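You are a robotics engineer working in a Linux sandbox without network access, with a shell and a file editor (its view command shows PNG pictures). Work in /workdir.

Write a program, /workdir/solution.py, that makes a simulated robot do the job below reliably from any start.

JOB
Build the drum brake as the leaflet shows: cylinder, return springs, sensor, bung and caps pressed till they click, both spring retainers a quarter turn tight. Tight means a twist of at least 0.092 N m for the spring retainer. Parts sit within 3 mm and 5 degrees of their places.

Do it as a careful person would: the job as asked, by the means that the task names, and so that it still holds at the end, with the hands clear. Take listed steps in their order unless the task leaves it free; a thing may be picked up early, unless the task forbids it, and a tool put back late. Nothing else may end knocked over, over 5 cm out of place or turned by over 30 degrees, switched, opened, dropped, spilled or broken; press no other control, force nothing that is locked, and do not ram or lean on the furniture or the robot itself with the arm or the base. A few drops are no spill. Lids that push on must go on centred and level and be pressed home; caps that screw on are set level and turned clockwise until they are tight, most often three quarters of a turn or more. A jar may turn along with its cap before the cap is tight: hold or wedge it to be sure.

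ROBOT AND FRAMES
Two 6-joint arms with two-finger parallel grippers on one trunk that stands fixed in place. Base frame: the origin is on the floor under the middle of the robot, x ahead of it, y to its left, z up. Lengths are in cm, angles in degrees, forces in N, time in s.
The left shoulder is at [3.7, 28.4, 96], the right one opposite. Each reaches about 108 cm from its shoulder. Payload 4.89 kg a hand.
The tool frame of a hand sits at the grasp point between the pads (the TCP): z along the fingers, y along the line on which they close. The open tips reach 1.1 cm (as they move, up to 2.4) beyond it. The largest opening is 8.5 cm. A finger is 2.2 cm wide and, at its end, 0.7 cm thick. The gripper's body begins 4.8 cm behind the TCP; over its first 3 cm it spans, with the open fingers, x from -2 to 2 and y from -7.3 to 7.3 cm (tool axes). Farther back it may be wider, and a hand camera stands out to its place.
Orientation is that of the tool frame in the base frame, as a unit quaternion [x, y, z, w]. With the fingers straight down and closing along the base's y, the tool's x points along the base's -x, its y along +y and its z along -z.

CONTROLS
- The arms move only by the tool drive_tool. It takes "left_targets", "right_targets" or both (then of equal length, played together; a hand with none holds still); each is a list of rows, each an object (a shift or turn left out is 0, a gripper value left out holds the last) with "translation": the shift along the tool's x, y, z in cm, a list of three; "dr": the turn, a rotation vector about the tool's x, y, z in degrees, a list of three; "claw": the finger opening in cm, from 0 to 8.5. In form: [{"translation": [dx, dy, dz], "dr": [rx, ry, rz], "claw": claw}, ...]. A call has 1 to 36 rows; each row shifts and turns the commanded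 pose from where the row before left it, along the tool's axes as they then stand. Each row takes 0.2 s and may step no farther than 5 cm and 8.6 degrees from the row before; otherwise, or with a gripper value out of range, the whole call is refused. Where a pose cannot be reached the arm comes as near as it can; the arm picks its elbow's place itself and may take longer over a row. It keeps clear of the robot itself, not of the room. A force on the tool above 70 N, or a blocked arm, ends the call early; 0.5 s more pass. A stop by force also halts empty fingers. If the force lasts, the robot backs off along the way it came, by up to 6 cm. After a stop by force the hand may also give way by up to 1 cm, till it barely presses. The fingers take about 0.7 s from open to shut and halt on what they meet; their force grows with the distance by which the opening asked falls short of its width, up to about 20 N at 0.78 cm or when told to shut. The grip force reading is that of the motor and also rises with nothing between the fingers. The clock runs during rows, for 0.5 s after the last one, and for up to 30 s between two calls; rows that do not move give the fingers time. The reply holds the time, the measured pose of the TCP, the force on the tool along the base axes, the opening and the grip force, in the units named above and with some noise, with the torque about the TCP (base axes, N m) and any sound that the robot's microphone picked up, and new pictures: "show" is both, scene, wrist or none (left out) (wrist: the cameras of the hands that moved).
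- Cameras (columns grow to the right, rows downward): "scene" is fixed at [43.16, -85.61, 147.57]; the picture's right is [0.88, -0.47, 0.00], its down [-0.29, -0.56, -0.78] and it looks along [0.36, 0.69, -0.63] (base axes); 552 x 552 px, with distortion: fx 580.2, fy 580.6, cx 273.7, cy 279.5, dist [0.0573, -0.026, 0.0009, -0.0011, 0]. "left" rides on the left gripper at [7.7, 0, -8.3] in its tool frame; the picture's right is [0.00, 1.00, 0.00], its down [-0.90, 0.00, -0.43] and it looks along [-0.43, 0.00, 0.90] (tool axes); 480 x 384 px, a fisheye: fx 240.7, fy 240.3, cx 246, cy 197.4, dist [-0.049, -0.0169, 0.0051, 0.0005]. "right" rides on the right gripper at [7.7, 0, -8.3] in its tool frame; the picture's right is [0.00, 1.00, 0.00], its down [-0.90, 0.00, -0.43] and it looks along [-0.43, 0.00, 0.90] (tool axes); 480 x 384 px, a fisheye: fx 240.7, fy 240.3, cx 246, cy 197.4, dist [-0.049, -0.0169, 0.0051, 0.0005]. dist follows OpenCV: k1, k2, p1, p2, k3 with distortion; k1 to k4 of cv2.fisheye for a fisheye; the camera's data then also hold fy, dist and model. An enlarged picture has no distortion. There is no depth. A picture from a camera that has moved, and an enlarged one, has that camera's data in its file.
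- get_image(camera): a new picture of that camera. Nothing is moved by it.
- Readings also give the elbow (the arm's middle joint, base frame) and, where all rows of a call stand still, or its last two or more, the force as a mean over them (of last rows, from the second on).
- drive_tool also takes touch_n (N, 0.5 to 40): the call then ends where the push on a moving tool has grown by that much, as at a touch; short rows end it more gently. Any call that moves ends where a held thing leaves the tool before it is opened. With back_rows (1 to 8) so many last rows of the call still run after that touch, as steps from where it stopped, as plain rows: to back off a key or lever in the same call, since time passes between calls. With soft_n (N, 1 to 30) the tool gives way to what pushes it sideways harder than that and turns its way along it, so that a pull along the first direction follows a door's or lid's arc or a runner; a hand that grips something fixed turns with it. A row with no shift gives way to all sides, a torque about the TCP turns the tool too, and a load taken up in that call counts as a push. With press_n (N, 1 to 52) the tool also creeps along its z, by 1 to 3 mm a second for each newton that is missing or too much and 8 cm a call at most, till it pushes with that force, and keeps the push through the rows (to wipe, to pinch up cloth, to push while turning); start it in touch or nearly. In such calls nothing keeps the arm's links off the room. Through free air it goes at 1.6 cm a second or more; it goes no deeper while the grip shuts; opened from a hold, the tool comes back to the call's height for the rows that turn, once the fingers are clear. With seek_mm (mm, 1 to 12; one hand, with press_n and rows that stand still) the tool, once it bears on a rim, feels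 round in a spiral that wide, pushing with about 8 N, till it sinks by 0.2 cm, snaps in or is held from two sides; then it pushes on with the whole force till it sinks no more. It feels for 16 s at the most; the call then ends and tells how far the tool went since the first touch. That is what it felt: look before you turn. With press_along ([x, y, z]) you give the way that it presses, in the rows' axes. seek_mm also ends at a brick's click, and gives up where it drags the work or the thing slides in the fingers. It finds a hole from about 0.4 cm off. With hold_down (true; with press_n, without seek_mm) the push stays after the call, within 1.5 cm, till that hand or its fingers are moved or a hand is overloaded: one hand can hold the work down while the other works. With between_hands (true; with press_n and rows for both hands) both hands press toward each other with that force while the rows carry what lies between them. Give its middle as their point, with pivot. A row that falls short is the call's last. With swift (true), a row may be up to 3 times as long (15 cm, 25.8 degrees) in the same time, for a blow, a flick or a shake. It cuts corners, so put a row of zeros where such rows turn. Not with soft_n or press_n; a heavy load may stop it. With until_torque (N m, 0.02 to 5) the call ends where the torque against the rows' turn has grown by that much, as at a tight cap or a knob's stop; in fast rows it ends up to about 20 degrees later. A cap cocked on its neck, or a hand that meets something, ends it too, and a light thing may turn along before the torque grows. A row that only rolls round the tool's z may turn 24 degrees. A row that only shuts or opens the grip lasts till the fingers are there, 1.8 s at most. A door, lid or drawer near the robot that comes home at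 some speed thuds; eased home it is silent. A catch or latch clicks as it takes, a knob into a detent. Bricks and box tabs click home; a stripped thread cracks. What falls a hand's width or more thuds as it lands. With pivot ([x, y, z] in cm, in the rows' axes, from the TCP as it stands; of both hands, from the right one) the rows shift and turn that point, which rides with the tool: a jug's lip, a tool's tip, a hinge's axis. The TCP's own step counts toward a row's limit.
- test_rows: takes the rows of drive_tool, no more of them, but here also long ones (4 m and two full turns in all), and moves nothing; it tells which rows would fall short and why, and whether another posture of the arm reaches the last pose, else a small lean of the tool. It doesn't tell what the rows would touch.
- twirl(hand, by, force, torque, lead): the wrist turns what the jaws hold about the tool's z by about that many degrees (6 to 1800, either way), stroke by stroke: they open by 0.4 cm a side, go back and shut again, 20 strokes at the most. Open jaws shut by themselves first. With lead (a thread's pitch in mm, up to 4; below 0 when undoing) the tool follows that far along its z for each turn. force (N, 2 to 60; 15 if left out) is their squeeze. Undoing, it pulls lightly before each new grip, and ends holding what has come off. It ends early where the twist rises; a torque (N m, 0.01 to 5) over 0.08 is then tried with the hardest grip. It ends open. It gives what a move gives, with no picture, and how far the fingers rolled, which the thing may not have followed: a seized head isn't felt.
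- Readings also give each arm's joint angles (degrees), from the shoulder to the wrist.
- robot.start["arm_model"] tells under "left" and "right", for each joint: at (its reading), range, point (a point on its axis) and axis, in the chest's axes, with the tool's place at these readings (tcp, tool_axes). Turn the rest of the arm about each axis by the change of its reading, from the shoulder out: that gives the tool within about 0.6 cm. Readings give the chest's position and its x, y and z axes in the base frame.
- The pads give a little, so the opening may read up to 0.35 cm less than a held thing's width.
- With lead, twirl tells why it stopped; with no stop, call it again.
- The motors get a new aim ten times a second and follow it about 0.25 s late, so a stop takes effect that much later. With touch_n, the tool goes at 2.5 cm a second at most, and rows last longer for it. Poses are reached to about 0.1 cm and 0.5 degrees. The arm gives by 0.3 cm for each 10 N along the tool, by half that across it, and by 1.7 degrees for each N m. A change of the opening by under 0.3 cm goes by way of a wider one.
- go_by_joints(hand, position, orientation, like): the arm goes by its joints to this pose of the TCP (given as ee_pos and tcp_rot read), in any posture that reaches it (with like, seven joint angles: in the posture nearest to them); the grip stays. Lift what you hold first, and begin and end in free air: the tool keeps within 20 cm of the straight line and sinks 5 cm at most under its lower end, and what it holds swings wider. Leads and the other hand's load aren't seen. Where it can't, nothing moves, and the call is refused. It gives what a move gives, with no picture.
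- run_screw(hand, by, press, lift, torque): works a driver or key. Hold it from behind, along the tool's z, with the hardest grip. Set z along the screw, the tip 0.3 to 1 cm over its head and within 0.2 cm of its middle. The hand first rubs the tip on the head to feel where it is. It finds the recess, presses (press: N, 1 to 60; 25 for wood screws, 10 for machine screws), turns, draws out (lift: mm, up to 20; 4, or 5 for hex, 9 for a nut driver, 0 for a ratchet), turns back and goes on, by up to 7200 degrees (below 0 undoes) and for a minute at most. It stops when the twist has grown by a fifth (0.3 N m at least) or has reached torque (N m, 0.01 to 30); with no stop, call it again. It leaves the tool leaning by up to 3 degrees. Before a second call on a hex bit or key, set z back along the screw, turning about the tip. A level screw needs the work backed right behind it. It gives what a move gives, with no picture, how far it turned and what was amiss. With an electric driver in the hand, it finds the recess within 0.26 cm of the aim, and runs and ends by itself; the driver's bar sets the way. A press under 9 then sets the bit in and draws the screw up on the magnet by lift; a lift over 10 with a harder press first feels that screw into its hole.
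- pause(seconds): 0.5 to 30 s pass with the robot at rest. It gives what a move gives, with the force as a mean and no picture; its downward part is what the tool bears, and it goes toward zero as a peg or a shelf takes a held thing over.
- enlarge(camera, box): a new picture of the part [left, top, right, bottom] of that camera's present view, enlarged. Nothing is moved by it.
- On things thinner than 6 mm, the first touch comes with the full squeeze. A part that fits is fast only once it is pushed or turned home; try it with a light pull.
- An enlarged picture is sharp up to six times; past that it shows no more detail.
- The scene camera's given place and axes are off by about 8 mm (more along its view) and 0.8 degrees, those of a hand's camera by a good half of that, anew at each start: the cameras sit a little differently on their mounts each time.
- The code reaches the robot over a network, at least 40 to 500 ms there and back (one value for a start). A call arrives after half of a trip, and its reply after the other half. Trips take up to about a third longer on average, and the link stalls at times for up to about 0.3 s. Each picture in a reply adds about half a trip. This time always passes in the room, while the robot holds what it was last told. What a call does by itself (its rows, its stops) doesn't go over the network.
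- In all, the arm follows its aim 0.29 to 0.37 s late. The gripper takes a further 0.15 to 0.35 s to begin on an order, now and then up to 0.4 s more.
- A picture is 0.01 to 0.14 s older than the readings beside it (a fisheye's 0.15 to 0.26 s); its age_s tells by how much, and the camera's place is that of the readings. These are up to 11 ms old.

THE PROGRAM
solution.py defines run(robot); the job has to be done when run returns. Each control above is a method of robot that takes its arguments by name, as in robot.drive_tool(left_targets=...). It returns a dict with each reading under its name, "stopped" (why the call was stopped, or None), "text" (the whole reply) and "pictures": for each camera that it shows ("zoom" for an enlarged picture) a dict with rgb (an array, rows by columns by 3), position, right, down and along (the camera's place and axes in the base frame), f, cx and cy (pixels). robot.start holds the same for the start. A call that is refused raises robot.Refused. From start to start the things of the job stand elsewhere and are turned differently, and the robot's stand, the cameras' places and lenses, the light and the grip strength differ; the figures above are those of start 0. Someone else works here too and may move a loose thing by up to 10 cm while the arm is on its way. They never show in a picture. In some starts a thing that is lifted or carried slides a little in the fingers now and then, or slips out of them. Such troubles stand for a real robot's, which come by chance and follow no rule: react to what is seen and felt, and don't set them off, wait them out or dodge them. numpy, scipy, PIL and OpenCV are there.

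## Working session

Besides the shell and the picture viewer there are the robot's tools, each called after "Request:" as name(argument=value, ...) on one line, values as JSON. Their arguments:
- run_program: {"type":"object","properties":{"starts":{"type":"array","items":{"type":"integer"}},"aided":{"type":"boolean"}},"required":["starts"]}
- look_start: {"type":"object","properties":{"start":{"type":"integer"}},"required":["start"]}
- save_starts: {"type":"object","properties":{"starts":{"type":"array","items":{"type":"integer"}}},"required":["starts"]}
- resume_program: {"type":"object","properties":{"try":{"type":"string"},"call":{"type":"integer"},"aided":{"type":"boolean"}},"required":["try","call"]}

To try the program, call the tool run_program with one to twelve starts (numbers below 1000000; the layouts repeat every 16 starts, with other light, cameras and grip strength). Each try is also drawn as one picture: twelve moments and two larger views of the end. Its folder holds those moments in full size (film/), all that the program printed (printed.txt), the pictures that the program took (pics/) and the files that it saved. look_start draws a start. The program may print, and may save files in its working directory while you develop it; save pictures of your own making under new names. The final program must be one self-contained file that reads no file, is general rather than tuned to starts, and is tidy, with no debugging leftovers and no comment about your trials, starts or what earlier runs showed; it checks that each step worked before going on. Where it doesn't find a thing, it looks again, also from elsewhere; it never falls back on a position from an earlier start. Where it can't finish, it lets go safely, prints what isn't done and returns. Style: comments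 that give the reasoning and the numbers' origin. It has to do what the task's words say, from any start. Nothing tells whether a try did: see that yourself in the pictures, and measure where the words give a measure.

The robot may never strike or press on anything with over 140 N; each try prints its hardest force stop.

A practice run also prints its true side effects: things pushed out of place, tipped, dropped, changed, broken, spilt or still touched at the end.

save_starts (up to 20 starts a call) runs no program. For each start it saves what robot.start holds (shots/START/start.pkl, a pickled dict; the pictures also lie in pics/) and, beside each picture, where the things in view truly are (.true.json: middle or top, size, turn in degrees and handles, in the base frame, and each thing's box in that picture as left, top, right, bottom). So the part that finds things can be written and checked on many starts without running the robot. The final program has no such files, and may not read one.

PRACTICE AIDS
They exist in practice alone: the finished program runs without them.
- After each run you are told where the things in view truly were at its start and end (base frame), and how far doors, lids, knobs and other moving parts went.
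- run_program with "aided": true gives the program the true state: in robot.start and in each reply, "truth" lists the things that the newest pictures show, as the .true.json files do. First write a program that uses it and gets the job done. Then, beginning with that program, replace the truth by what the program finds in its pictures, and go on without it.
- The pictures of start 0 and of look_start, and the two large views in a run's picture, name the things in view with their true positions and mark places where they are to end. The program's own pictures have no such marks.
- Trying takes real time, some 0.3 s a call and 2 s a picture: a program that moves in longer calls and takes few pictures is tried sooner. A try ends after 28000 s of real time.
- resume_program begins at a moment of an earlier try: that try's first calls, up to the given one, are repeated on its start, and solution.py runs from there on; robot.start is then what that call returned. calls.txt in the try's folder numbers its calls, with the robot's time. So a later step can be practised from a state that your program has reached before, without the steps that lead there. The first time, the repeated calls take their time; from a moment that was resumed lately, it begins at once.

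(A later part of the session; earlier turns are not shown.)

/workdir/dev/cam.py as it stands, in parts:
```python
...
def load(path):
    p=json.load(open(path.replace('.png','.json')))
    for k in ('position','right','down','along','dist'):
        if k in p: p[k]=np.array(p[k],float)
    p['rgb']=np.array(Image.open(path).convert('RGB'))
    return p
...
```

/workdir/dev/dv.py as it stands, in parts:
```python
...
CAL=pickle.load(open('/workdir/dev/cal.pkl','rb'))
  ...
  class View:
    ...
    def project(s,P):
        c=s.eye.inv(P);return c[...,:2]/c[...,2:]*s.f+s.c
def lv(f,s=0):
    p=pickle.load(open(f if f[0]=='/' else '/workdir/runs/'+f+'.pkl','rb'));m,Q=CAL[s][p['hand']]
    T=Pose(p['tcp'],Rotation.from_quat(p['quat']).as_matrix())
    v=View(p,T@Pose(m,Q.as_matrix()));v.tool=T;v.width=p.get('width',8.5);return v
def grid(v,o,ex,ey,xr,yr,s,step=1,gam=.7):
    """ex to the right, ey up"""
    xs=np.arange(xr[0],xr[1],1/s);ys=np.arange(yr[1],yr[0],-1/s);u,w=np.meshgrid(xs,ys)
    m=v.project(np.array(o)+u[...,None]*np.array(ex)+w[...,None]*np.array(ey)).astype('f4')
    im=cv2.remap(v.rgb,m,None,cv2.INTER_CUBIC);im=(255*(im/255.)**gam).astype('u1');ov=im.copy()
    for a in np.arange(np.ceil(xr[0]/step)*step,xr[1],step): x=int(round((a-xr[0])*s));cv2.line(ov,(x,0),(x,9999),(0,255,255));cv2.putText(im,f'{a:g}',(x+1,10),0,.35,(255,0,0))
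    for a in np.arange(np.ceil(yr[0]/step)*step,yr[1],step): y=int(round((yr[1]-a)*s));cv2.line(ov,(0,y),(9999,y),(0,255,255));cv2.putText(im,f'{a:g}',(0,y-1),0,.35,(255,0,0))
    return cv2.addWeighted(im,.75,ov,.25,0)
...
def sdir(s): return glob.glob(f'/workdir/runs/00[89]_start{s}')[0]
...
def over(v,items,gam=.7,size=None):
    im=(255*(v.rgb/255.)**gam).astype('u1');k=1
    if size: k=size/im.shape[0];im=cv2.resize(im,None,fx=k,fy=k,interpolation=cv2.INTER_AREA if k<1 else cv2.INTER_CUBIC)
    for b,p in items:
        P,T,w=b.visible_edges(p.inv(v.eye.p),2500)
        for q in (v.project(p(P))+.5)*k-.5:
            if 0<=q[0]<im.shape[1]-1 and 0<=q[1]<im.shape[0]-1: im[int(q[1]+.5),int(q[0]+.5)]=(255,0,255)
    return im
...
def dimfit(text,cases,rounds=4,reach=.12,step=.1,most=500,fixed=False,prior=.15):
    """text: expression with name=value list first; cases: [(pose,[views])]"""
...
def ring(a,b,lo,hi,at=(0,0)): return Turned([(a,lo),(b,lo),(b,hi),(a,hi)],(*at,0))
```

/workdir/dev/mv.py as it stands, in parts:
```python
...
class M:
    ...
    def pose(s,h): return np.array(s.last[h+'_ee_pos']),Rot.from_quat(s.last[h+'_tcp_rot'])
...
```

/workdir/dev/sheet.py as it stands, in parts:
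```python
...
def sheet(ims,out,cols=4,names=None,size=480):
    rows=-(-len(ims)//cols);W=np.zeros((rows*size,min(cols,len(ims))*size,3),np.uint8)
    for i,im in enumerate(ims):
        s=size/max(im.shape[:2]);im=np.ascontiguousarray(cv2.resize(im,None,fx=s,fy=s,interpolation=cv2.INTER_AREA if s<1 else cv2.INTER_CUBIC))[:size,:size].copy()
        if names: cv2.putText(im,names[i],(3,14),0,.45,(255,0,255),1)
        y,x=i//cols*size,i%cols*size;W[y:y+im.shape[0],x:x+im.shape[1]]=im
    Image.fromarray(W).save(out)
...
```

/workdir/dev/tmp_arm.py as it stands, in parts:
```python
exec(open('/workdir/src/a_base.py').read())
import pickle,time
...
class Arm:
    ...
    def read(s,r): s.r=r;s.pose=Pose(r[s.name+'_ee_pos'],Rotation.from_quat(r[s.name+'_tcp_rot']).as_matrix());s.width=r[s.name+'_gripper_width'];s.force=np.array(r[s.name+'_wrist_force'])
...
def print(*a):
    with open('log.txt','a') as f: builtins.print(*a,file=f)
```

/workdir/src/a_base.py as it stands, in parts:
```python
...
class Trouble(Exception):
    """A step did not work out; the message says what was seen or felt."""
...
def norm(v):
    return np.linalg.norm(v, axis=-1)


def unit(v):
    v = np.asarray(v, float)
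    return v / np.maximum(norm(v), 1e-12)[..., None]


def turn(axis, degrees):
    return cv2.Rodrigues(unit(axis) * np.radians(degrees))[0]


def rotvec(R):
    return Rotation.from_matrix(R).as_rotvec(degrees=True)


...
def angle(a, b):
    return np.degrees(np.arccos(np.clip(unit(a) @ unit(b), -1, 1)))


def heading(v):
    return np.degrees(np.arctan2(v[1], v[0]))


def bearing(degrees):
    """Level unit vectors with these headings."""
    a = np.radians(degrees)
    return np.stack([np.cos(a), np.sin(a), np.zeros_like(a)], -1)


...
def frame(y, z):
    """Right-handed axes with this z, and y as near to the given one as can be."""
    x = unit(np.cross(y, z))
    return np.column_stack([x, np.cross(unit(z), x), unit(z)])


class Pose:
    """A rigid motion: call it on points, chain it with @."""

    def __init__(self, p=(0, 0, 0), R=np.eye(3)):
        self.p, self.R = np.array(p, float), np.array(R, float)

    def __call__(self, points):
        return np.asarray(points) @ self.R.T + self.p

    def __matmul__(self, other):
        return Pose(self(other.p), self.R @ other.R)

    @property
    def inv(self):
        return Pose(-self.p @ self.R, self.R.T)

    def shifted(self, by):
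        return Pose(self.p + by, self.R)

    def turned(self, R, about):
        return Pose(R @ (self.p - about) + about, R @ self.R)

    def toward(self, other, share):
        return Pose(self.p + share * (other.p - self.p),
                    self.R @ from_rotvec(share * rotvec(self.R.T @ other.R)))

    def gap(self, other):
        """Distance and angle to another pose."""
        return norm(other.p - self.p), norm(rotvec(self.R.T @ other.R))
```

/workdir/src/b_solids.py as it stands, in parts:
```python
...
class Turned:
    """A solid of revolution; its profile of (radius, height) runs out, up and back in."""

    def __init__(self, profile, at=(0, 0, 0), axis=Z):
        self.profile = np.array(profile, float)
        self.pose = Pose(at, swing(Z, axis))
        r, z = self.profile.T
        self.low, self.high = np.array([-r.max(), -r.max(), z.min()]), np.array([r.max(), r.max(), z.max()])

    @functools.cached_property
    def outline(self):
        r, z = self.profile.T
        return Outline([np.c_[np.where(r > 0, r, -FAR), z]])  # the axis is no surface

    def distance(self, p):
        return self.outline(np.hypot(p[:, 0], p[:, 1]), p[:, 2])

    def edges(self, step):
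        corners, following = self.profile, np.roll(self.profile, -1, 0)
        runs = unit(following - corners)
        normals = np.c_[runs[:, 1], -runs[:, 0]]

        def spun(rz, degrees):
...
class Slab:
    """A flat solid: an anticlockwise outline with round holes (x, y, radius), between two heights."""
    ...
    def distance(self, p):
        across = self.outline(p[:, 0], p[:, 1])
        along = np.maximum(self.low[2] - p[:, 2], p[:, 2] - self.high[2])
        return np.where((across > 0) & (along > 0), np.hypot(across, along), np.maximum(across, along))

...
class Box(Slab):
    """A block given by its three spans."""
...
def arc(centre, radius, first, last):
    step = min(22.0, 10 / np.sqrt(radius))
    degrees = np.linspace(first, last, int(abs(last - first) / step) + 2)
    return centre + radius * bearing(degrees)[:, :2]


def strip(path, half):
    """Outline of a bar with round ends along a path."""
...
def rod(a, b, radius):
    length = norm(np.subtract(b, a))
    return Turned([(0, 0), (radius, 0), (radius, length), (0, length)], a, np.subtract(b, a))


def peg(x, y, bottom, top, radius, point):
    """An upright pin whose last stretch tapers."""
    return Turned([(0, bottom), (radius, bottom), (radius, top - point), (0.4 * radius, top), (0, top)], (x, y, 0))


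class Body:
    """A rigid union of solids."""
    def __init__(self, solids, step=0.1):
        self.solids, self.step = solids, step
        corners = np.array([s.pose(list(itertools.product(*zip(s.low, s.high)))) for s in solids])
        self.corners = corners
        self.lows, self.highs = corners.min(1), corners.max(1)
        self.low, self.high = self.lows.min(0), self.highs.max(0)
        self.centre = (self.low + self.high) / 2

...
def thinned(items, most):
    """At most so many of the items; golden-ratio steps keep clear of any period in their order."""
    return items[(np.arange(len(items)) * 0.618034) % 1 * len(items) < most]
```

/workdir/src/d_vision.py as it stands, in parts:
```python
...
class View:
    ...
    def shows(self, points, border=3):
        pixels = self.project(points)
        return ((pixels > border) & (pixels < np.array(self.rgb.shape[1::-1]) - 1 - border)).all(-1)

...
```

View /workdir/pics/s.png

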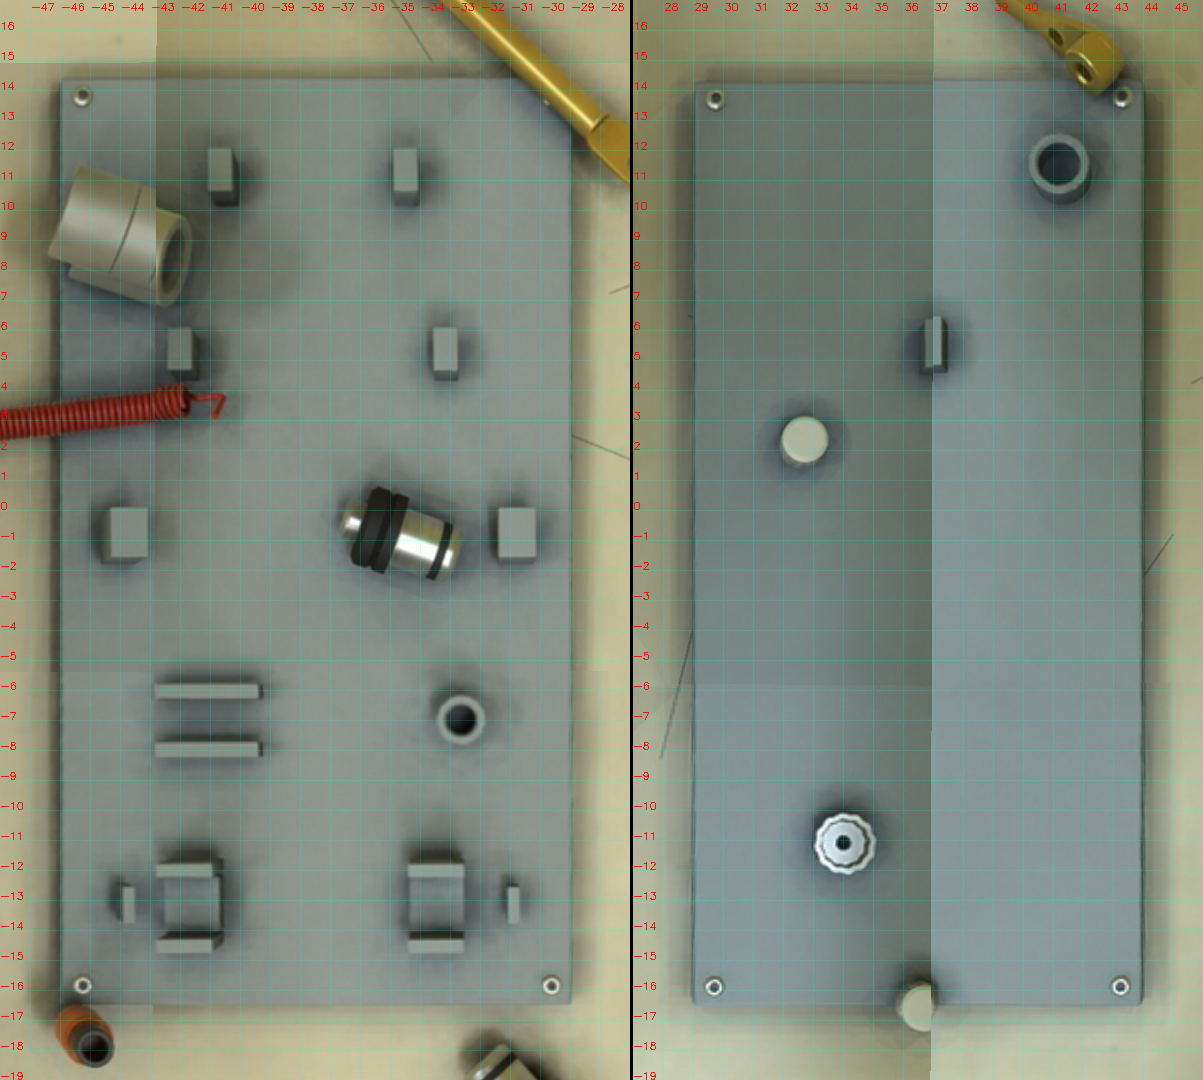

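```bash
cd /workdir/dev && cat > fit4.py <<'E'
from dv import *
cs=[]
for s in (0,2,4,6,7,8,10,11,12):
    vs=[lv(f,s) for f in glob.glob(sdir(s)+'/tile_*.pkl')]
    if s==0: vs+=[lv(os.path.abspath(f)) for f in glob.glob('../runs/006_start0/*.pkl')]
    cs.append((Pose([*CAL[s]['hub'][:2],75],turn(Z,-90)),vs))
T=[]
def do(t,c,**k):
    cases=[(P,[v for v in vs if v.shows(P([*c,0]),20)]) for P,vs in cs]
    B,_=dimfit(t,cases,rounds=6,fixed=True,most=200,reach=.3,prior=.02,**k);T.append(B)
    for P,vs in cs:
        for v in vs: v.__dict__.pop('field',None)
def box(x0,x1,y0,y1,h): do(f'a={x0},b={x1},c={y0},d={y1},h={h};[Box((a,b),(c,d),(0,h))]',(x0,y0))
box(-40.9,-40.1,10.1,11.5,1);box(-34.8,-34,10.1,11.5,1);box(-42.2,-41.4,4.3,5.7,1);box(-33.5,-32.7,4.3,5.7,1);box(-44.4,-43.2,-1.8,-.2,1.5);box(-31.4,-30.2,-1.8,-.2,1.5)
box(-42.7,-39.3,-6.3,-5.8,.6);box(-42.7,-39.3,-8.2,-7.7,.6)
box(-42.4,-40.6,-12,-11.6,1.5);box(-42.4,-40.6,-14.4,-14,1.5);box(-34.4,-32.6,-12,-11.6,1.5);box(-34.4,-32.6,-14,-12,.4);box(-44,-43.6,-13.6,-12.4,.7);box(-31.1,-30.7,-13.6,-12.4,.7)
box(36.8,37.2,4.6,6.2,.9)
do('x=-32.6,y=-7,a=.5,b=.8,h=1.2;[ring(a,b,0,h,(x,y))]',(-32.6,-7));do('x=41.2,y=11.2,a=.7,b=1,h=.9;[ring(a,b,0,h,(x,y))]',(41.2,11.2))
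do('a=-46,b=-29,c=-16.5,d=14.3;[Box((a,b),(c,d),(-1,0))]',(-37,0),step=.3);do('a=28.9,b=44,c=-16.5,d=14.3;[Box((a,b),(c,d),(-1,0))]',(37,0),step=.3)
do('a=-46,b=-29,c=-16.5,d=14.3;[Box((a,b),(c,d),(-1,0))]',(-37,-15),step=.3)
sheet([over(lv('006_start0/'+n),[(B,cs[0][0]) for B in T])[::-1,::-1] for n in('strut0','strut2','red1','piston3','pawl2','green1')],'../pics/s.png',3,size=520)
E
time python fit4.py | cut -d'[' -f1
```

```text
a=-40.880, b=-40.098, c=10.094, d=11.484, h=1.140 
a=-34.875, b=-34.093, c=10.103, d=11.505, h=1.108 
a=-42.192, b=-41.406, c=4.294, d=5.687, h=1.115 
a=-33.580, b=-32.798, c=4.302, d=5.702, h=1.099 
a=-44.684, b=-43.116, c=-1.801, d=-0.229, h=1.561 
a=-31.483, b=-30.301, c=-1.800, d=-0.217, h=1.501 
a=-42.718, b=-39.309, c=-6.272, d=-5.824, h=0.799 
a=-42.716, b=-39.317, c=-8.200, d=-7.726, h=0.828 
a=-42.484, b=-40.613, c=-12.018, d=-11.654, h=1.749 
a=-42.447, b=-40.633, c=-14.417, d=-13.987, h=1.850 
a=-34.469, b=-32.609, c=-12.022, d=-11.664, h=1.781 
a=-34.432, b=-32.608, c=-13.970, d=-12.183, h=0.693 
a=-44.029, b=-43.768, c=-13.621, d=-12.364, h=0.523 
a=-31.164, b=-30.829, c=-13.639, d=-12.385, h=0.951 
a=36.503, b=37.488, c=4.592, d=6.193, h=0.835 
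x=-32.711, y=-7.032, a=0.485, b=0.773, h=1.495 
x=41.294, y=11.199, a=0.684, b=0.981, h=0.818 
a=-45.943, b=-29.059, c=-16.500, d=14.373 
a=29.057, b=43.943, c=-16.587, d=14.406 
a=-45.937, b=-29.034, c=-16.487, d=14.300 
real	0m7.208s
user	0m6.836s
sys	0m0.575s
```

View /workdir/pics/s.png

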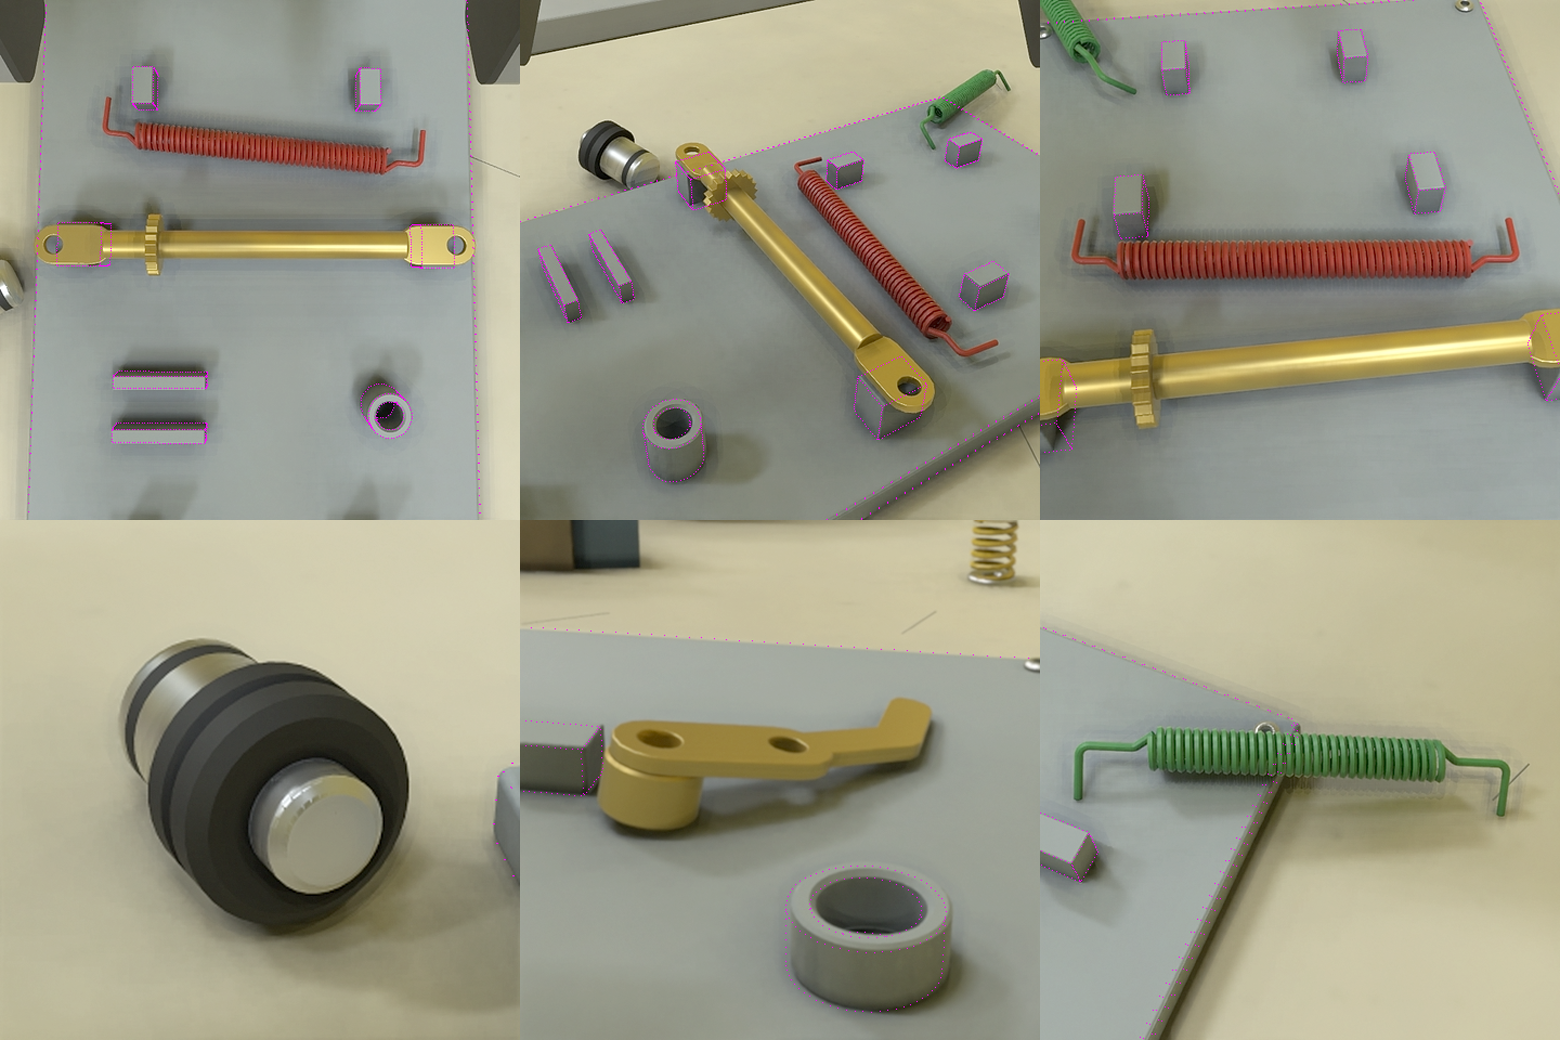

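```bash
cd /workdir && python - <<'E'
t=open('src/b_solids.py').read()
t=t.replace('''def peg(x, y, bottom, top, radius, point):
    """An upright pin whose last stretch tapers."""
    return Turned([(0, bottom), (radius, bottom), (radius, top - point), (0.4 * radius, top), (0, top)], (x, y, 0))
''','''def peg(x, y, bottom, top, radius):
    """An upright pin with a blunt point."""
    return Turned([(0, bottom), (radius, bottom), (radius, top - 0.25), (0.4 * radius, top), (0, top)], (x, y, 0))


def ring(x, y, bottom, top, inner, outer):
    return Turned([(inner, bottom), (outer, bottom), (outer, top), (inner, top)], (x, y, 0))


def band(inner, outer, first, last):
    """Outline of a piece of a ring."""
    return np.vstack([arc((0, 0), outer, first, last), arc((0, 0), inner, last, first)])


def lattice(*axes):
    return np.stack(np.meshgrid(*axes, indexing='ij'), -1).reshape(-1, len(axes))


def surface(solids, step):
    """Points all over the faces of these solids, at most a step apart."""
    found = []
    for solid in solids:
        xs, ys, zs = (np.linspace(a, b, int((b - a) / step) + 2) for a, b in zip(solid.low, solid.high))
        for z in zs:
            layer = lattice(xs, ys, [z])
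            depth = -solid.distance(layer)
            found.append(solid.pose(layer[(depth > -0.03) & (depth < 0.09)]).astype(np.float32))
    return np.vstack(found)
''')
t=t.replace('''        self.corners = corners
''','')
t=t.replace('''    @functools.cached_property
    def core(self):''','''    @functools.cached_property
    def shell(self):
        return surface(self.solids, 0.1)

    @functools.cached_property
    def core(self):''')
open('src/b_solids.py','w').write(t)
E
cat > src/c_shapes.py <<'E'


# ---------------------------------------------------------------------------- the brake

# The brake's frame is that of the leaflet's top view: its origin is in the middle of the backing
# plate's face, x points to the blue shoe and y to the cylinder. Places on the shoes are those of
# the blue one; the silver one is its mirror image.
SLOT, BOSS, BUNG_HOLE, CABLE_POST = (0, 8.8), (-4.6, -1.4), (0, -4.2), (3.6, -4.6)
HOLD_PIN, STRUT_PIN, PIVOT_PIN = (9.2, -0.8), (7.2, 3.0), (8.4, 4.8)
RED_HOLE, GREEN_HOLE = (6.1, 5.6), (5.2, -6.6)
PLATE_RADIUS = 12.5
PADS, WEB = 0.3, 2.27    # heights of the pads that bear the shoes, and of a seated shoe's web
BENCH, TRAY = -3.0, -2.0  # the plate stands on a pedestal
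BENCH_FRONT = -22.5


def mirrored(place, side):
    return side * place[0], place[1]


def sided(loop, side):
    """An outline on the blue side (1) or its mirror image (-1), still anticlockwise."""
    return (np.array(loop) * (side, 1))[::side]


def plate_body():
    slot = Slab(arc((0, 0), 12.15, 0, 360)[:-1], -0.4, 0, [(*BUNG_HOLE, 0.67)])
    slot.loops.append(np.array([(-1.25, -0.63), (-1.25, 0.63), (1.25, 0.63), (1.25, -0.63)]) + SLOT)
    cable = [(-3.9, -5.0, 0.3), (-2.2, -5.9, 0.55), (0, -6.2, 0.7), (1.9, -5.8, 0.8), (3.3, -4.9, 0.8)]
    return Body([
        slot, ring(0, 0, -0.4, 0.6, 12.15, PLATE_RADIUS - 0.04), rod((0, 0, 0), (0, 0, 0.13), 1.2),
        *[ring(x, y, 0, 0.22, 0.27, 0.53) for x in (-1.7, 1.7) for y in (-1.7, 1.7)],
        *[Slab(sided(band(10.17, 11.5, -80, 66), side), 0, PADS) for side in (1, -1)],
        *[peg(*mirrored(HOLD_PIN, side), 0, 5.2, 0.2) for side in (1, -1)],
        ring(*BOSS, 0, 1.15, 0.475, 0.98), Box((-1.2, 1.2), (-10.4, -8.4), (0, 2.85)),
        rod((*CABLE_POST, 0), (*CABLE_POST, WEB), 0.6), peg(*CABLE_POST, WEB, 3.52, 0.24),
        *[rod(a, b, 0.3) for a, b in zip(cable, cable[1:])]], step=0.2)


def trays_body():
    """The two trays that are screwed down beside the plate, with their rests and sockets."""
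    rests = [(-40.5, 10.8, 0.4, 0.7, 1.12), (-34.5, 10.8, 0.4, 0.7, 1.12), (-41.8, 5, 0.4, 0.7, 1.12),
             (-33.2, 5, 0.4, 0.7, 1.12), (-44.1, -1, 0.6, 0.8, 1.55), (-30.9, -1, 0.6, 0.8, 1.55),
             (-41, -6.05, 1.7, 0.24, 0.8), (-41, -7.95, 1.7, 0.24, 0.8), (37, 5.4, 0.5, 0.8, 0.85),
             (-44, -13, 0.2, 0.62, 0.95), (-31, -13, 0.2, 0.62, 0.95)]
    for x in (-41.5, -33.5):
        rests += [(x, -11.8, 0.92, 0.2, 1.8), (x, -14.2, 0.92, 0.2, 1.8), (x, -13, 0.92, 1, 0.7)]
    solids = [Box((x - a, x + a), (y - b, y + b), (TRAY, TRAY + h)) for x, y, a, b, h in rests]
    solids += [ring(-32.7, -7, TRAY, TRAY + 1.5, 0.49, 0.78), ring(41.3, 11.2, TRAY, TRAY + 0.82, 0.68, 0.98)]
    for left, right in ((-45.95, -29.05), (29.05, 43.95)):
        solids.append(Box((left, right), (-16.5, 14.35), (BENCH, TRAY)))
        solids += [ring(x, y, TRAY, TRAY + 0.1, 0.15, 0.3) for x in (left + 0.65, right - 0.65) for y in (-15.9, 13.7)]
    return Body(solids, step=0.2)


def shoe_body(side):
    def ends(radius):  # the web is cut off straight, at the anchor and at the piston
        return -np.degrees(np.arccos(1.25 / radius)), np.degrees(np.arccos(4.5 / radius))

    web = np.vstack([arc((0, 0), 10.75, *ends(10.75)), arc((0, 0), 6.8, *ends(6.8)[::-1])])
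    holes = [(*mirrored(at, side), r) for at, r in ((HOLD_PIN, 0.26), (RED_HOLE, 0.3), (GREEN_HOLE, 0.3))]
    top = WEB - PADS
    return Body([Slab(sided(web, side), top - 0.34, top, holes),
                 Slab(sided(band(10.75, 10.98, -78, 62.8), side), 0, 3.56),
                 Slab(sided(band(10.98, 11.4, -66, 52), side), 0.04, 3.53),
                 peg(*mirrored(STRUT_PIN, side), top, 2.87, 0.23),
                 peg(*mirrored(PIVOT_PIN, side), top, 3.88, 0.28)], step=0.15)


def cylinder_body():
    barrel = [(0.97, -2.5), (1.05, -2.6), (1.35, -2.6), (1.35, 2.6), (1.05, 2.6), (0.97, 2.5)]
    return Body([Turned(barrel, (0, 0, 2.9), X), rod((-0.6, 0, 2.9), (0.6, 0, 2.9), 1.35),
                 Box((-1.7, 1.7), (-1, 1), (0.6, 1.8)), Box((-1.2, 1.2), (-0.58, 0.58), (0, 0.7))])


def spring_body(coil, hook):
    solids = [rod((-coil, 0, 0), (coil, 0, 0), 0.51)]
    for s in (1, -1):
        solids += [rod((s * (coil + 0.45), 0, 0), (s * (hook - 0.1), 0, 0), 0.1),
                   rod((s * hook, 0, -0.1), (s * hook, 0, -1.37), 0.1)]
    return Body(solids)


def strut_body():
    eye = [(5.4, 0.69), (5.4, -0.69), *arc((STRUT_PIN[0], 0), 0.69, -90, 90)]
    return Body([rod((-5.4, 0, 0), (5.4, 0, 0), 0.49), rod((-3.8, 0, 0), (-3.4, 0, 0), 1.0),
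                 *[Slab(sided(eye, s), -0.15, 0.15, [(s * STRUT_PIN[0], 0, 0.34)]) for s in (1, -1)]])


def lever_body():
    ends = CABLE_POST, PIVOT_PIN
    return Body([Slab(strip([CABLE_POST, (6.83, 1.1), PIVOT_PIN], 0.71), 0.87, 1.22, [(*at, 0.38) for at in ends]),
                 *[ring(*at, 0, 0.87, 0.38, 0.8) for at in ends]])


def pawl_body():
    pivot, second = mirrored(PIVOT_PIN, -1), mirrored(STRUT_PIN, -1)
    return Body([Slab(strip([second, pivot], 0.75), 0.88, 1.16, [(*second, 0.32), (*pivot, 0.345)]),
                 Slab(strip([(-6.62, 2.56), (-5.32, 1.46), (-3.55, 1.5)], 0.415), 0.88, 1.16),
                 ring(*pivot, 0, 0.88, 0.345, 0.8)])


PISTON_PROFILE = [(0, -1.9), (0.81, -1.9), (0.95, -1.76), (0.95, -1.5), (0.96, -1.5), (0.96, -1.2), (0.95, -1.2),
                  (0.95, 0.11), (1.3, 0.11), (1.3, 0.52), (1.2, 0.62), (1.3, 0.72), (1.3, 1.15), (1.095, 1.31),
                  (0.655, 1.31), (0.655, 1.75), (0.5, 1.9), (0, 1.9)]
BUNG_PROFILE = [(0, 0), (0.53, 0), (0.65, 0.12), (0.65, 0.69), (1, 0.69), (1, 0.94), (0.78, 1.1), (0.65, 1.1),
                (0.65, 2.2), (0.55, 2.3), (0, 2.3)]
SENSOR_PROFILE = [(0, 0), (0.335, 0), (0.445, 0.11), (0.445, 1.42), (0.79, 1.42), (0.79, 3.05), (0.67, 3.17),
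                  (0.59, 3.17), (0.59, 4), (0.41, 4), (0.41, 3.17), (0, 3.17)]
HOLD_DOWN_PROFILE = [(0.26, 0), (0.73, 0), (0.73, 0.15), (0.69, 0.15), (0.69, 2.05), (0.73, 2.05), (0.73, 2.2),
                     (0.26, 2.2)]
RETAINER_PROFILE = [(0.25, 0), (0.976, 0), (0.976, 0.9), (0.79, 0.9), (0.69, 0.53), (0.25, 0.53)]
CAP_PROFILE = [(0.3, 0), (0.745, 0), (0.745, 0.91), (0.635, 1), (0, 1), (0, 0.7), (0.3, 0.7)]

PLATE, TRAYS = plate_body(), trays_body()
# The leaflet's board, from the middle of its lower edge; it leans back by 30 degrees.
LEAFLET = Body([Box((-20.7, 20.7), (0, 30), (-0.1, 0), Pose(R=turn(X, 60)))], step=0.5)


# ---------------------------------------------------------------------------- the hand

PAD_HALF, PAD_LENGTH = 1.1, 3.7


def tip_reach(opening):
    """How far the tips stand out beyond the TCP: the fingers swing on links of 5.7 cm."""
    return 2.4 - 5.715 + np.sqrt(5.715 ** 2 - (opening / 2 - 0.6) ** 2)


class Hand:
    """The gripper at some opening, in the tool's frame."""

    def __init__(self, opening):
        tip, half = tip_reach(opening), opening / 2

        def pair(wide, thick, first, last):
            return [Box((-wide, wide), (s * half, s * (half + thick)), (tip - last, tip - first)) for s in (1, -1)]

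        fingers = pair(PAD_HALF, 0.7, 0, 0.6) + pair(PAD_HALF, 1.35, 0.6, 3.9)
        rest = pair(1.5, 2.9, 3.9, 6.5) + [
            Box((-2, 2), (-half - 4, half + 4), (-5.5, tip - 6.3)), Box((-2, 2), (-7.3, 7.3), (-9.5, -5.5)),
            Box((-5.5, 4), (-4, 4), (-14, -8.3)), Box((4, 10), (-1.5, 1.5), (-11.5, -8.3))]
        self.body = Body(fingers + rest[:-2])  # what may stand in a camera's way
        self.fingers, self.rest = surface(fingers, 0.38), surface(rest, 1.2)
        self.corners = surface(fingers, 9)


@functools.lru_cache(maxsize=None)
def hand_at(opening):
    return Hand(opening)
E
cd dev; sed -i '/^def ring(a,b,lo,hi/d' dv.py; python - <<'E'
from dv import *
t=time.time()
for b in (PLATE,TRAYS,LEAFLET,shoe_body(1)): print(len(b.edges),len(b.shell),time.time()-t)
h=hand_at(2.0);print(len(h.fingers),len(h.rest),len(h.corners))
B0=Pose([80.5,-1,77],turn(Z,-90))
sheet([over(lv('005_start0/'+n),[(PLATE,B0)],.6)[::-1,::-1] for n in('plate1_1','plate2_1','plate3_1')],'../pics/s.png',3,size=520)
s=pickle.load(open('../shots/0/start.pkl','rb'));print(s.keys());print(s['text'][:1500])
for i in range(16): print(pickle.load(open(f'../shots/{i}/start.pkl','rb'))['pictures']['scene']['position'],end=' ')
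E
```

```text
9728 245252 0.1343095302581787
4880 239990 0.25259876251220703
576 375990 0.29463672637939453
7220 86040 0.36922788619995117
576 836 32
dict_keys(['stopped', 'text', 'time_s', 'left_ee_pos', 'left_tcp_rot', 'left_wrist_force', 'left_torque', 'left_gripper_width', 'left_gripper_force', 'left_joint angles', 'left_elbow', 'right_ee_pos', 'right_tcp_rot', 'right_wrist_force', 'right_torque', 'right_gripper_width', 'right_gripper_force', 'right_joint angles', 'right_elbow', 'chest position', 'chest axes', 'pictures', 'arm_model'])
time_s: 0.0
left_ee_pos: [52.19, 20.46, 109.32]
left_tcp_rot: [0.0, 1.0, 0.0, 0.0]
left_wrist_force: [0.6, -1.0, 0.1]
left_torque: [0.03, 0.0, -0.03]
left_gripper_width: 8.53
left_gripper_force: 0.0
left_joint angles: [9.7, 0.4, 0.0, 96.9, 97.3, 90.0, 9.7]
left_elbow: [6.38, 41.59, 138.5]
right_ee_pos: [55.92, -25.84, 109.94]
right_tcp_rot: [0.0, 1.0, 0.0, 0.0]
right_wrist_force: [0.0, 0.7, 0.4]
right_torque: [0.02, 0.02, 0.02]
right_gripper_width: 8.53
right_gripper_force: 0.0
right_joint angles: [3.1, 2.4, 0.0, 93.9, 96.3, 90.0, 3.1]
right_elbow: [7.68, -41.02, 138.44]
chest position: [-0.01, 0.0, 96.01]
chest axes: [[1.0, 0.0, 0.0], [0.0, 1.0, 0.0], [0.0, 0.0, 1.0]]
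[ 43.16 -85.61 147.57] [  49.98 -125.17  166.74] [ 36.93 -79.56 151.95] [ 40.79  -4.95 193.55] [ 30.66 -88.88 204.66] [ 21.97 -84.53 142.13] [ 59.05 -85.01 156.23] [ 65.8   66.4  169.84] [ 52.7  -83.47 165.71] [ 41.12 -91.04 142.67] [ 41.12  86.16 143.38] [ 24.62 -88.95 148.85] [ 41.07 -90.2  142.54] [  13.89 -105.09  169.27] [ 41.05 -79.34 150.94] [ 52.91 -92.23 147.34] 
```

View /workdir/pics/s.png

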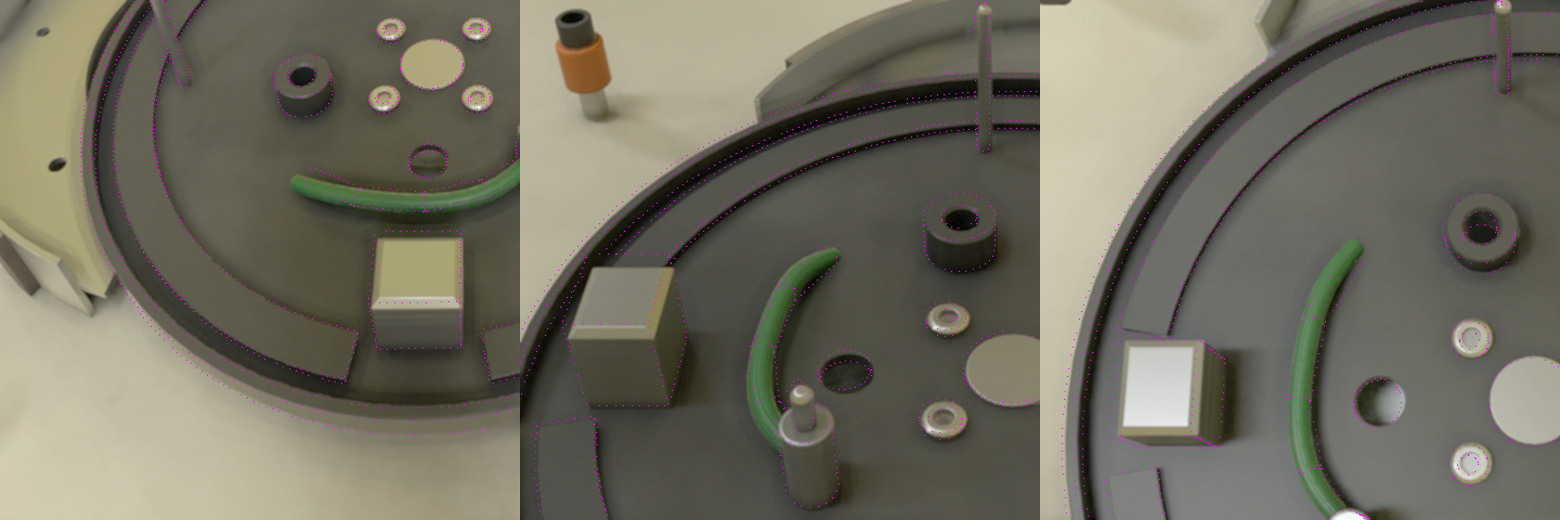

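```bash
cd /workdir && python - <<'E'
t=open('src/a_base.py').read()
t=t.replace('''    return np.degrees(np.arccos(np.clip(unit(a) @ unit(b), -1, 1)))''','''    return np.degrees(np.arccos(np.clip(dot(unit(a), unit(b)), -1, 1)))''')
t=t.replace('''def unit(v):''','''def dot(a, b):
    return (a * b).sum(-1)


def unit(v):''')
t=t.replace('np.arctan2(v[1], v[0])','np.arctan2(v[..., 1], v[..., 0])')
t=t.replace('''    return np.column_stack([x, np.cross(unit(z), x), unit(z)])''','''    return np.stack(np.broadcast_arrays(x, np.cross(unit(z), x), unit(z)), -1)''')
t=t.replace('''    """A rigid motion: call it on points, chain it with @."""''','''    """A rigid motion, or a stack of them: call it on points, chain it with @."""''')
t=t.replace('''        return np.asarray(points) @ self.R.T + self.p

    def __matmul__(self, other):
        return Pose(self(other.p), self.R @ other.R)
''','''        points = np.asarray(points)
        return points @ self.R.swapaxes(-1, -2) + (self.p[..., None, :] if points.ndim > 1 else self.p)

    def __matmul__(self, other):
        return Pose(self(other.p), self.R @ other.R)

    def __getitem__(self, index):
        return Pose(self.p[index], self.R[index])

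    @property
    def z(self):
        return self.R[..., 2]
''')
t=t.replace('''    def turned(self, R, about):''','''    def advanced(self, length):
        return self.shifted(length * self.z)

    def turned(self, R, about):''')
open('src/a_base.py','w').write(t)
E
cat > src/e_arm.py <<'E'


# ---------------------------------------------------------------------------- the arms

class Relief:
    """The height of everything on the bench over a millimetre grid."""

    LOW, SHAPE = np.array([30, -90]), (1100, 1800)

    def __init__(self, heights):
        self.maps = {0: heights}  # by the margin that is kept round things; in hundredths of a cm

    @classmethod
    def level(cls, height):
        return cls(np.full(cls.SHAPE, round(100 * height), np.int16))

    def cells(self, points):
        return tuple(np.clip((points[..., i] - self.LOW[i]) * 10, 0, self.SHAPE[i] - 1).astype(int) for i in (0, 1))

    def plus(self, things):
        heights = self.maps[0].copy()
        for body, pose in things:
            points = pose(body.shell)
            np.maximum.at(heights, self.cells(points), (100 * points[:, 2]).astype(np.int16))
        return Relief(heights)

    def height(self, points, margin=0.1):
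        cells = round(10 * margin)
        if cells not in self.maps:
            square = int(0.42 * cells)  # squares and crosses add up to an octagon
            grown = cv2.dilate(self.maps[0], np.ones((2 * square + 1,) * 2, np.uint8))
            cross = cv2.getStructuringElement(cv2.MORPH_CROSS, (3, 3))
            self.maps[cells] = cv2.dilate(grown, cross, iterations=cells - square)
        return self.maps[cells][self.cells(points)] / 100

    def gap(self, points, margin):
        """How far the points could sink before one comes down within the margin of something."""
        return (points[..., 2] - self.height(points, margin)).min(-1)


DOWN = turn(Y, 180)
WIDE_OPEN = 8.5
REACH = 80.6  # upper arm and forearm make 81.7; a stretched arm is unsteady
ROLL = 168    # the last joint turns 175 degrees either way
TILT = 62     # a hand that leans more brings the wrist down to the bench


class Arm:
    """One arm with its gripper and camera. Link lengths are those of robot.start['arm_model']."""

    def __init__(self, robot, name):
        self.robot, self.name = robot, name
        self.side = 1 if name == 'left' else -1
        self.base = np.array([6, 42 * self.side, 96])
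        self.home = Pose([58, 42 * self.side, 104], DOWN)
        self.other = None
        self.part = self.hold = None  # what the hand holds, and its pose in the tool's frame
        self.read(robot.start)
        self.lens = robot.start['pictures'][name]
        self.mount = self.pose.inv @ Pose(self.lens['position'], frame(self.lens['down'], self.lens['along']))

    def read(self, reply):
        position, rotation, self.force, self.torque, self.opening = (
            np.array(reply[f'{self.name}_{key}'])
            for key in ('ee_pos', 'tcp_rot', 'wrist_force', 'torque', 'gripper_width'))
        self.pose = Pose(position, Rotation.from_quat(rotation).as_matrix())

    @property
    def hand(self):
        return hand_at(round(float(self.opening), 1))

    def wrist(self, p, z):
        """Where the wrist is, the way of the link that leads to it, and the end of the forearm."""
        wrist = p - 24.2 * z
        out = wrist - self.base
        across = bearing(heading(out) + self.side * np.degrees(np.arcsin(13.4 / np.maximum(norm(out[..., :2]), 14))) + 90)
        link = unit(np.cross(z, across))
        return wrist, link, wrist - 10 * link + 13.4 * self.side * across

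    def posture(self, tool):
        """How far the arm stretches and the last joint rolls to bring the tool there."""
        _, link, end = self.wrist(tool.p, tool.z)
        return norm(end - self.base), np.degrees(np.arctan2(dot(tool.R[..., 1], link), -dot(tool.R[..., 0], link)))

    def reaches(self, tool):
        stretch, roll = self.posture(tool)
        return (stretch < REACH) & (stretch > 28) & (abs(roll) < ROLL) & (angle(tool.z, -Z) < TILT)

    def rolled(self, p, z, roll):
        """The tool's pose with the last joint at this angle."""
        link = self.wrist(p, z)[1]
        roll = np.radians(roll)[..., None]
        return Pose(p, frame(np.sin(roll) * link - np.cos(roll) * np.cross(z, link), z))

    def joints(self, tool):
        """The middles of the three wrist joints; their housings stay within 7 cm of them."""
        wrist, link, end = self.wrist(tool.p, tool.z)
        return np.stack([wrist, wrist - 10 * link, end], -2)

    def room(self, tool, other_tool=None):
        """The distance left to the other arm, both taken as chains of balls."""
        middles = [(0, 0, 0), (0, 0, -7), (8, 0, -10), (0, 0, -16)]
        radii = np.array([4, 7.5, 3.5, 5.5, 7, 7, 7])
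        mine, its = (np.concatenate([pose(middles), arm.joints(pose)], -2)
                     for arm, pose in ((self, tool), (self.other, other_tool or self.other.pose)))
        return (norm(mine[..., None, :] - its) - radii[:, None] - radii).min((-1, -2))

    def headroom(self, tool, relief):
        """How far the hand and its load could sink, with a wide berth round everything."""
        points = [self.hand.corners, hand_at(WIDE_OPEN).corners, self.hand.rest]
        if self.part:
            points.append(self.hold(thinned(self.part.body.skin, 300)))
        return np.minimum(relief.gap(tool(np.vstack(points)), 2), relief.gap(self.joints(tool), 7) - 7)

    def drive(self, poses, claw=None, rest=0, **options):
        """Go through these poses, a row each, and stand still for some more."""
        steps = [a.inv @ b for a, b in zip([self.pose, *poses], poses)]
        rows = [{'translation': s.p.tolist(), 'dr': rotvec(s.R).tolist()} for s in steps] + [{} for _ in range(rest)]
        if claw is not None:
            rows[0]['claw'] = float(claw)
        for calls_left in range(-(-len(rows) // 36), 0, -1):
            count = len(rows) // calls_left
            reply = self.robot.drive_tool(**{f'{self.name}_targets': rows[:count]}, **options)
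            rows = rows[count:]
            self.read(reply)
            self.other.read(reply)
            if reply['stopped']:
                break
        return reply

    def move(self, *goals, pace=4.8, **options):
        """Go straight from goal to goal, by at most pace cm a row."""
        poses = []
        for a, b in zip([self.pose, *goals], goals):
            length, degrees = a.gap(b)
            count = int(max(length / pace, degrees / 8.4)) + 1
            poses += [a.toward(b, (i + 1) / count) for i in range(count)]
        return self.drive(poses, **options)

    def grip(self, opening):
        return self.drive([], claw=opening, rest=1)

    def settle(self, goal, within=0.06, free=np.zeros(3)):
        """Correct until the tool is there, except along the free way. The joints move in steps of about 1 mm."""
        for attempt in range(8):
            off = goal.p - self.pose.p
            if norm(off - free * (off @ free)) < within + 0.005 * attempt and self.pose.gap(goal)[1] < 0.5:
                return
            self.move(goal)

    def route(self, goal, relief):
        """Poses that lead to the goal, no higher than needed and without passing the last joint's stop."""
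        first, last = self.posture(self.pose)[1], self.posture(goal)[1]
        swivel = np.hypot(last - first, angle(self.pose.z, goal.z)) + 0.7 * norm(goal.p - self.pose.p)
        share = np.linspace(0, 1, int(max(norm(goal.p - self.pose.p) / 3.5, swivel / 7.8)) + 2)[:, None]
        path = self.rolled(self.pose.p + share * (goal.p - self.pose.p),
                           unit(self.pose.z + share * (goal.z - self.pose.z)), first + share[:, 0] * (last - first))
        needed = ndimage.maximum_filter1d(path.p[:, 2] - self.headroom(path, relief) + 1.5, 3)
        heights = np.maximum(path.p[:, 2], needed)
        path.p[:, 2] = np.minimum(np.maximum.accumulate(heights), np.maximum.accumulate(heights[::-1])[::-1])
        for _ in range(2):  # up there the arm reaches less far
            beyond = np.maximum(self.posture(path)[0] - REACH, 0)
            path.p -= beyond[:, None] * unit((path.p - self.base) * (1, 1, 0))
        return path

    def travel(self, goal, relief, **options):
        path = self.route(goal, relief)
        if self.room(path).min() < min(4, self.room(self.pose) - 0.5, self.room(goal) - 0.5) or self.room(goal) < 1:
            self.other.park(relief)
        reply = self.move(*path, goal, **options)
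        if reply['stopped'] or self.pose.gap(goal)[0] > 1.5:
            raise Trouble(f'the {self.name} arm did not arrive: {reply["stopped"] or "it fell short"}')

    def park(self, relief):
        if self.pose.gap(self.home)[0] > 2:
            self.move(*self.route(self.home, relief), self.home)

    def look(self, points):
        """An enlarged picture that just takes in these points; 80 px is the least box that adds detail."""
        eye = self.pose @ self.mount
        pixels = View(self.lens, eye).project(points)
        size = np.array(self.lens['rgb'].shape[1::-1])
        half = np.clip(np.ptp(pixels, axis=0).max(), 80, 330) / 2
        middle = np.clip((pixels.min(0) + pixels.max(0)) / 2, half, size - half)
        reply = self.robot.enlarge(camera=self.name, box=np.r_[middle - half, middle + half].tolist())
        view = View(reply['pictures']['zoom'], eye)
        view.screens = [(arm.hand.body, arm.pose) for arm in (self, self.other)]
        return view

    def aimed(self, target, distance, sight, spin, off):
        """Tool poses whose camera sees the target along this line, so many degrees toward the fingers."""
        inward = frame(bearing(spin), sight) @ turn(Y, off)
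        return Pose(target - distance * sight - inward @ self.mount.p, inward)


def sight_line(azimuth, elevation):
    dip = np.radians(elevation)[..., None]
    return np.cos(dip) * bearing(azimuth) - np.sin(dip) * Z


def ball(middle, radius):
    return middle + radius * unit(lattice(*[(-1, 0, 1)] * 3))
E
cat > dev/t_capture.py <<'E'
def run(robot):
    A=[Arm(robot,'left'),Arm(robot,'right')];A[0].other,A[1].other=A[1],A[0]
    rel=Relief.level(83)
    for a in A: a.park(rel)
    s=int(os.getcwd().split('start')[-1])%16;hub=np.round(CAL[s]['hub']);hub=np.array([85.5 if hub[0]>83 else 80.5,hub[1],77])
    for a in A:
        a.travel(Pose([70,10*a.side-3,108],turn(Y,170)),rel,rest=2)
        TAG[0]='over';a.look(lattice((70,95),(-20,14),[77]));TAG[0]='leaf';a.look(lattice((95,115),(-35,30),[74,95]))
        TAG[0]='cal'
        for d,az,el,spin,off in ((30,-20,60,70,5),(22,-20,50,70,40),(30,-70,50,20,15),(20,-90,60,-10,30),(32,0,85,110,0),(22,50,50,140,35),(19,10,70,130,-10)):
            T=a.aimed(hub,d,sight_line(az*a.side,el),90+(spin-90)*a.side,off);print(a.reaches(T),a.posture(T),a.headroom(T,rel))
            a.travel(T,rel,rest=2);a.look(ball(hub,12.8 if d>25 else 7))
        TAG[0]='top'
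        for x,y in ((70,11),(95,11),(95,32),(95,54),(70,54),(70,32)):
            P=np.array([x,y*a.side+hub[1]*.5-1.5,75]);T=a.aimed(P,41,-Z,90.,0)
            while not a.reaches(T): T=T.shifted(-X)
            a.travel(T,rel,rest=2);c=P+[4*(x>80),0,0];a.look(c+lattice((-19,19),(-19,19),[0]))
        a.park(rel)
E
cat > dev/hook.py <<'E'
import glob,os,pickle,time,builtins,sys,traceback
for _f in sorted(glob.glob('/workdir/src/*.py')): exec(compile(open(_f).read(),_f,'exec'))
cv2.setNumThreads(1)
np.set_printoptions(precision=2,suppress=True,linewidth=190,legacy='1.25')
def print(*a):
    with open('log.txt','a') as f: builtins.print(*[round(float(x),2) if isinstance(x,float) else x for x in a],file=f)
CAL=pickle.load(open('/workdir/dev/cal.pkl','rb'))
TAG=['v'];_N=[0];_look=Arm.look
def _l(self,points):
    v=_look(self,points);v.name=f'{_N[0]:03d}_{TAG[0]}_{self.name}';_N[0]+=1
    pickle.dump(dict(rgb=v.rgb,f=v.f[0],cx=v.c[0],cy=v.c[1],eye=(v.eye.p,v.eye.R),tool=(self.pose.p,self.pose.R),hands=[(float(a.opening),a.pose.p,a.pose.R) for a in (self,self.other)]),open(v.name+'.pkl','wb'))
    return v
Arm.look=_l
E
cat >> dev/dv.py <<'E'
def lw(f):
    p=pickle.load(open(f,'rb'));v=View(p,Pose(*p['eye']));v.tool=Pose(*p['tool']);v.screens=[(hand_at(round(w,1)).body,Pose(a,b)) for w,a,b in p['hands']];v.name=os.path.basename(f)[:-4];return v
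def lws(pat): return [lw(f) for f in sorted(glob.glob('/workdir/runs/'+pat+'.pkl'))]
E
cat > solution.py <<'E'
exec(open('/workdir/dev/hook.py').read())
exec(open('/workdir/dev/t_capture.py').read())
E
df -h /workdir | tail -1; du -sh runs; python - <<'E'
import sys;sys.path.insert(0,'dev')
from dv import *
class R: start=pickle.load(open('shots/0/start.pkl','rb'))
A=[Arm(R,'left'),Arm(R,'right')];A[0].other,A[1].other=A[1],A[0];rel=Relief.level(83)
for hub in ([80.5,-11,77],[85.5,-6,77],[80.5,4,77]):
  hub=np.array(hub)
  for a in A:
    o=[]
    for d,az,el,spin,off in ((30,-20,60,70,5),(22,-20,50,70,40),(30,-70,50,20,15),(20,-90,60,-10,30),(32,0,85,110,0),(22,50,50,140,35),(19,10,70,130,-10)):
        T=a.aimed(hub,d,sight_line(az*a.side,el),90+(spin-90)*a.side,off);o.append((*a.posture(T),a.headroom(T,rel)))
    print(a.name,np.round(o).T.astype(int).tolist(),len(list(a.route(T,rel))))
E
```

```text
/dev/vda        252G  2.6G   79G   4% /
1.2G	runs
left [[70, 75, 68, 78, 86, 81, 75], [-8, -8, 50, 71, -45, -82, -65], [14, 1, 11, 1, 17, 2, 6]] 14
right [[59, 65, 61, 68, 77, 69, 63], [-8, -8, -68, -86, 31, 68, 50], [14, 1, 11, 1, 17, 2, 6]] 12
left [[71, 77, 71, 80, 88, 82, 76], [-3, -3, 55, 76, -40, -78, -60], [14, 1, 11, 1, 17, 2, 6]] 15
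right [[66, 71, 67, 74, 83, 76, 70], [-5, -5, -64, -83, 33, 70, 52], [14, 1, 11, 1, 17, 2, 6]] 13
left [[62, 67, 63, 71, 79, 72, 66], [2, 2, 62, 81, -35, -73, -55], [14, 1, 11, 1, 17, 2, 6]] 12
right [[66, 71, 66, 75, 83, 77, 71], [3, 3, -55, -76, 40, 78, 60], [14, 1, 11, 1, 17, 2, 6]] 13
```

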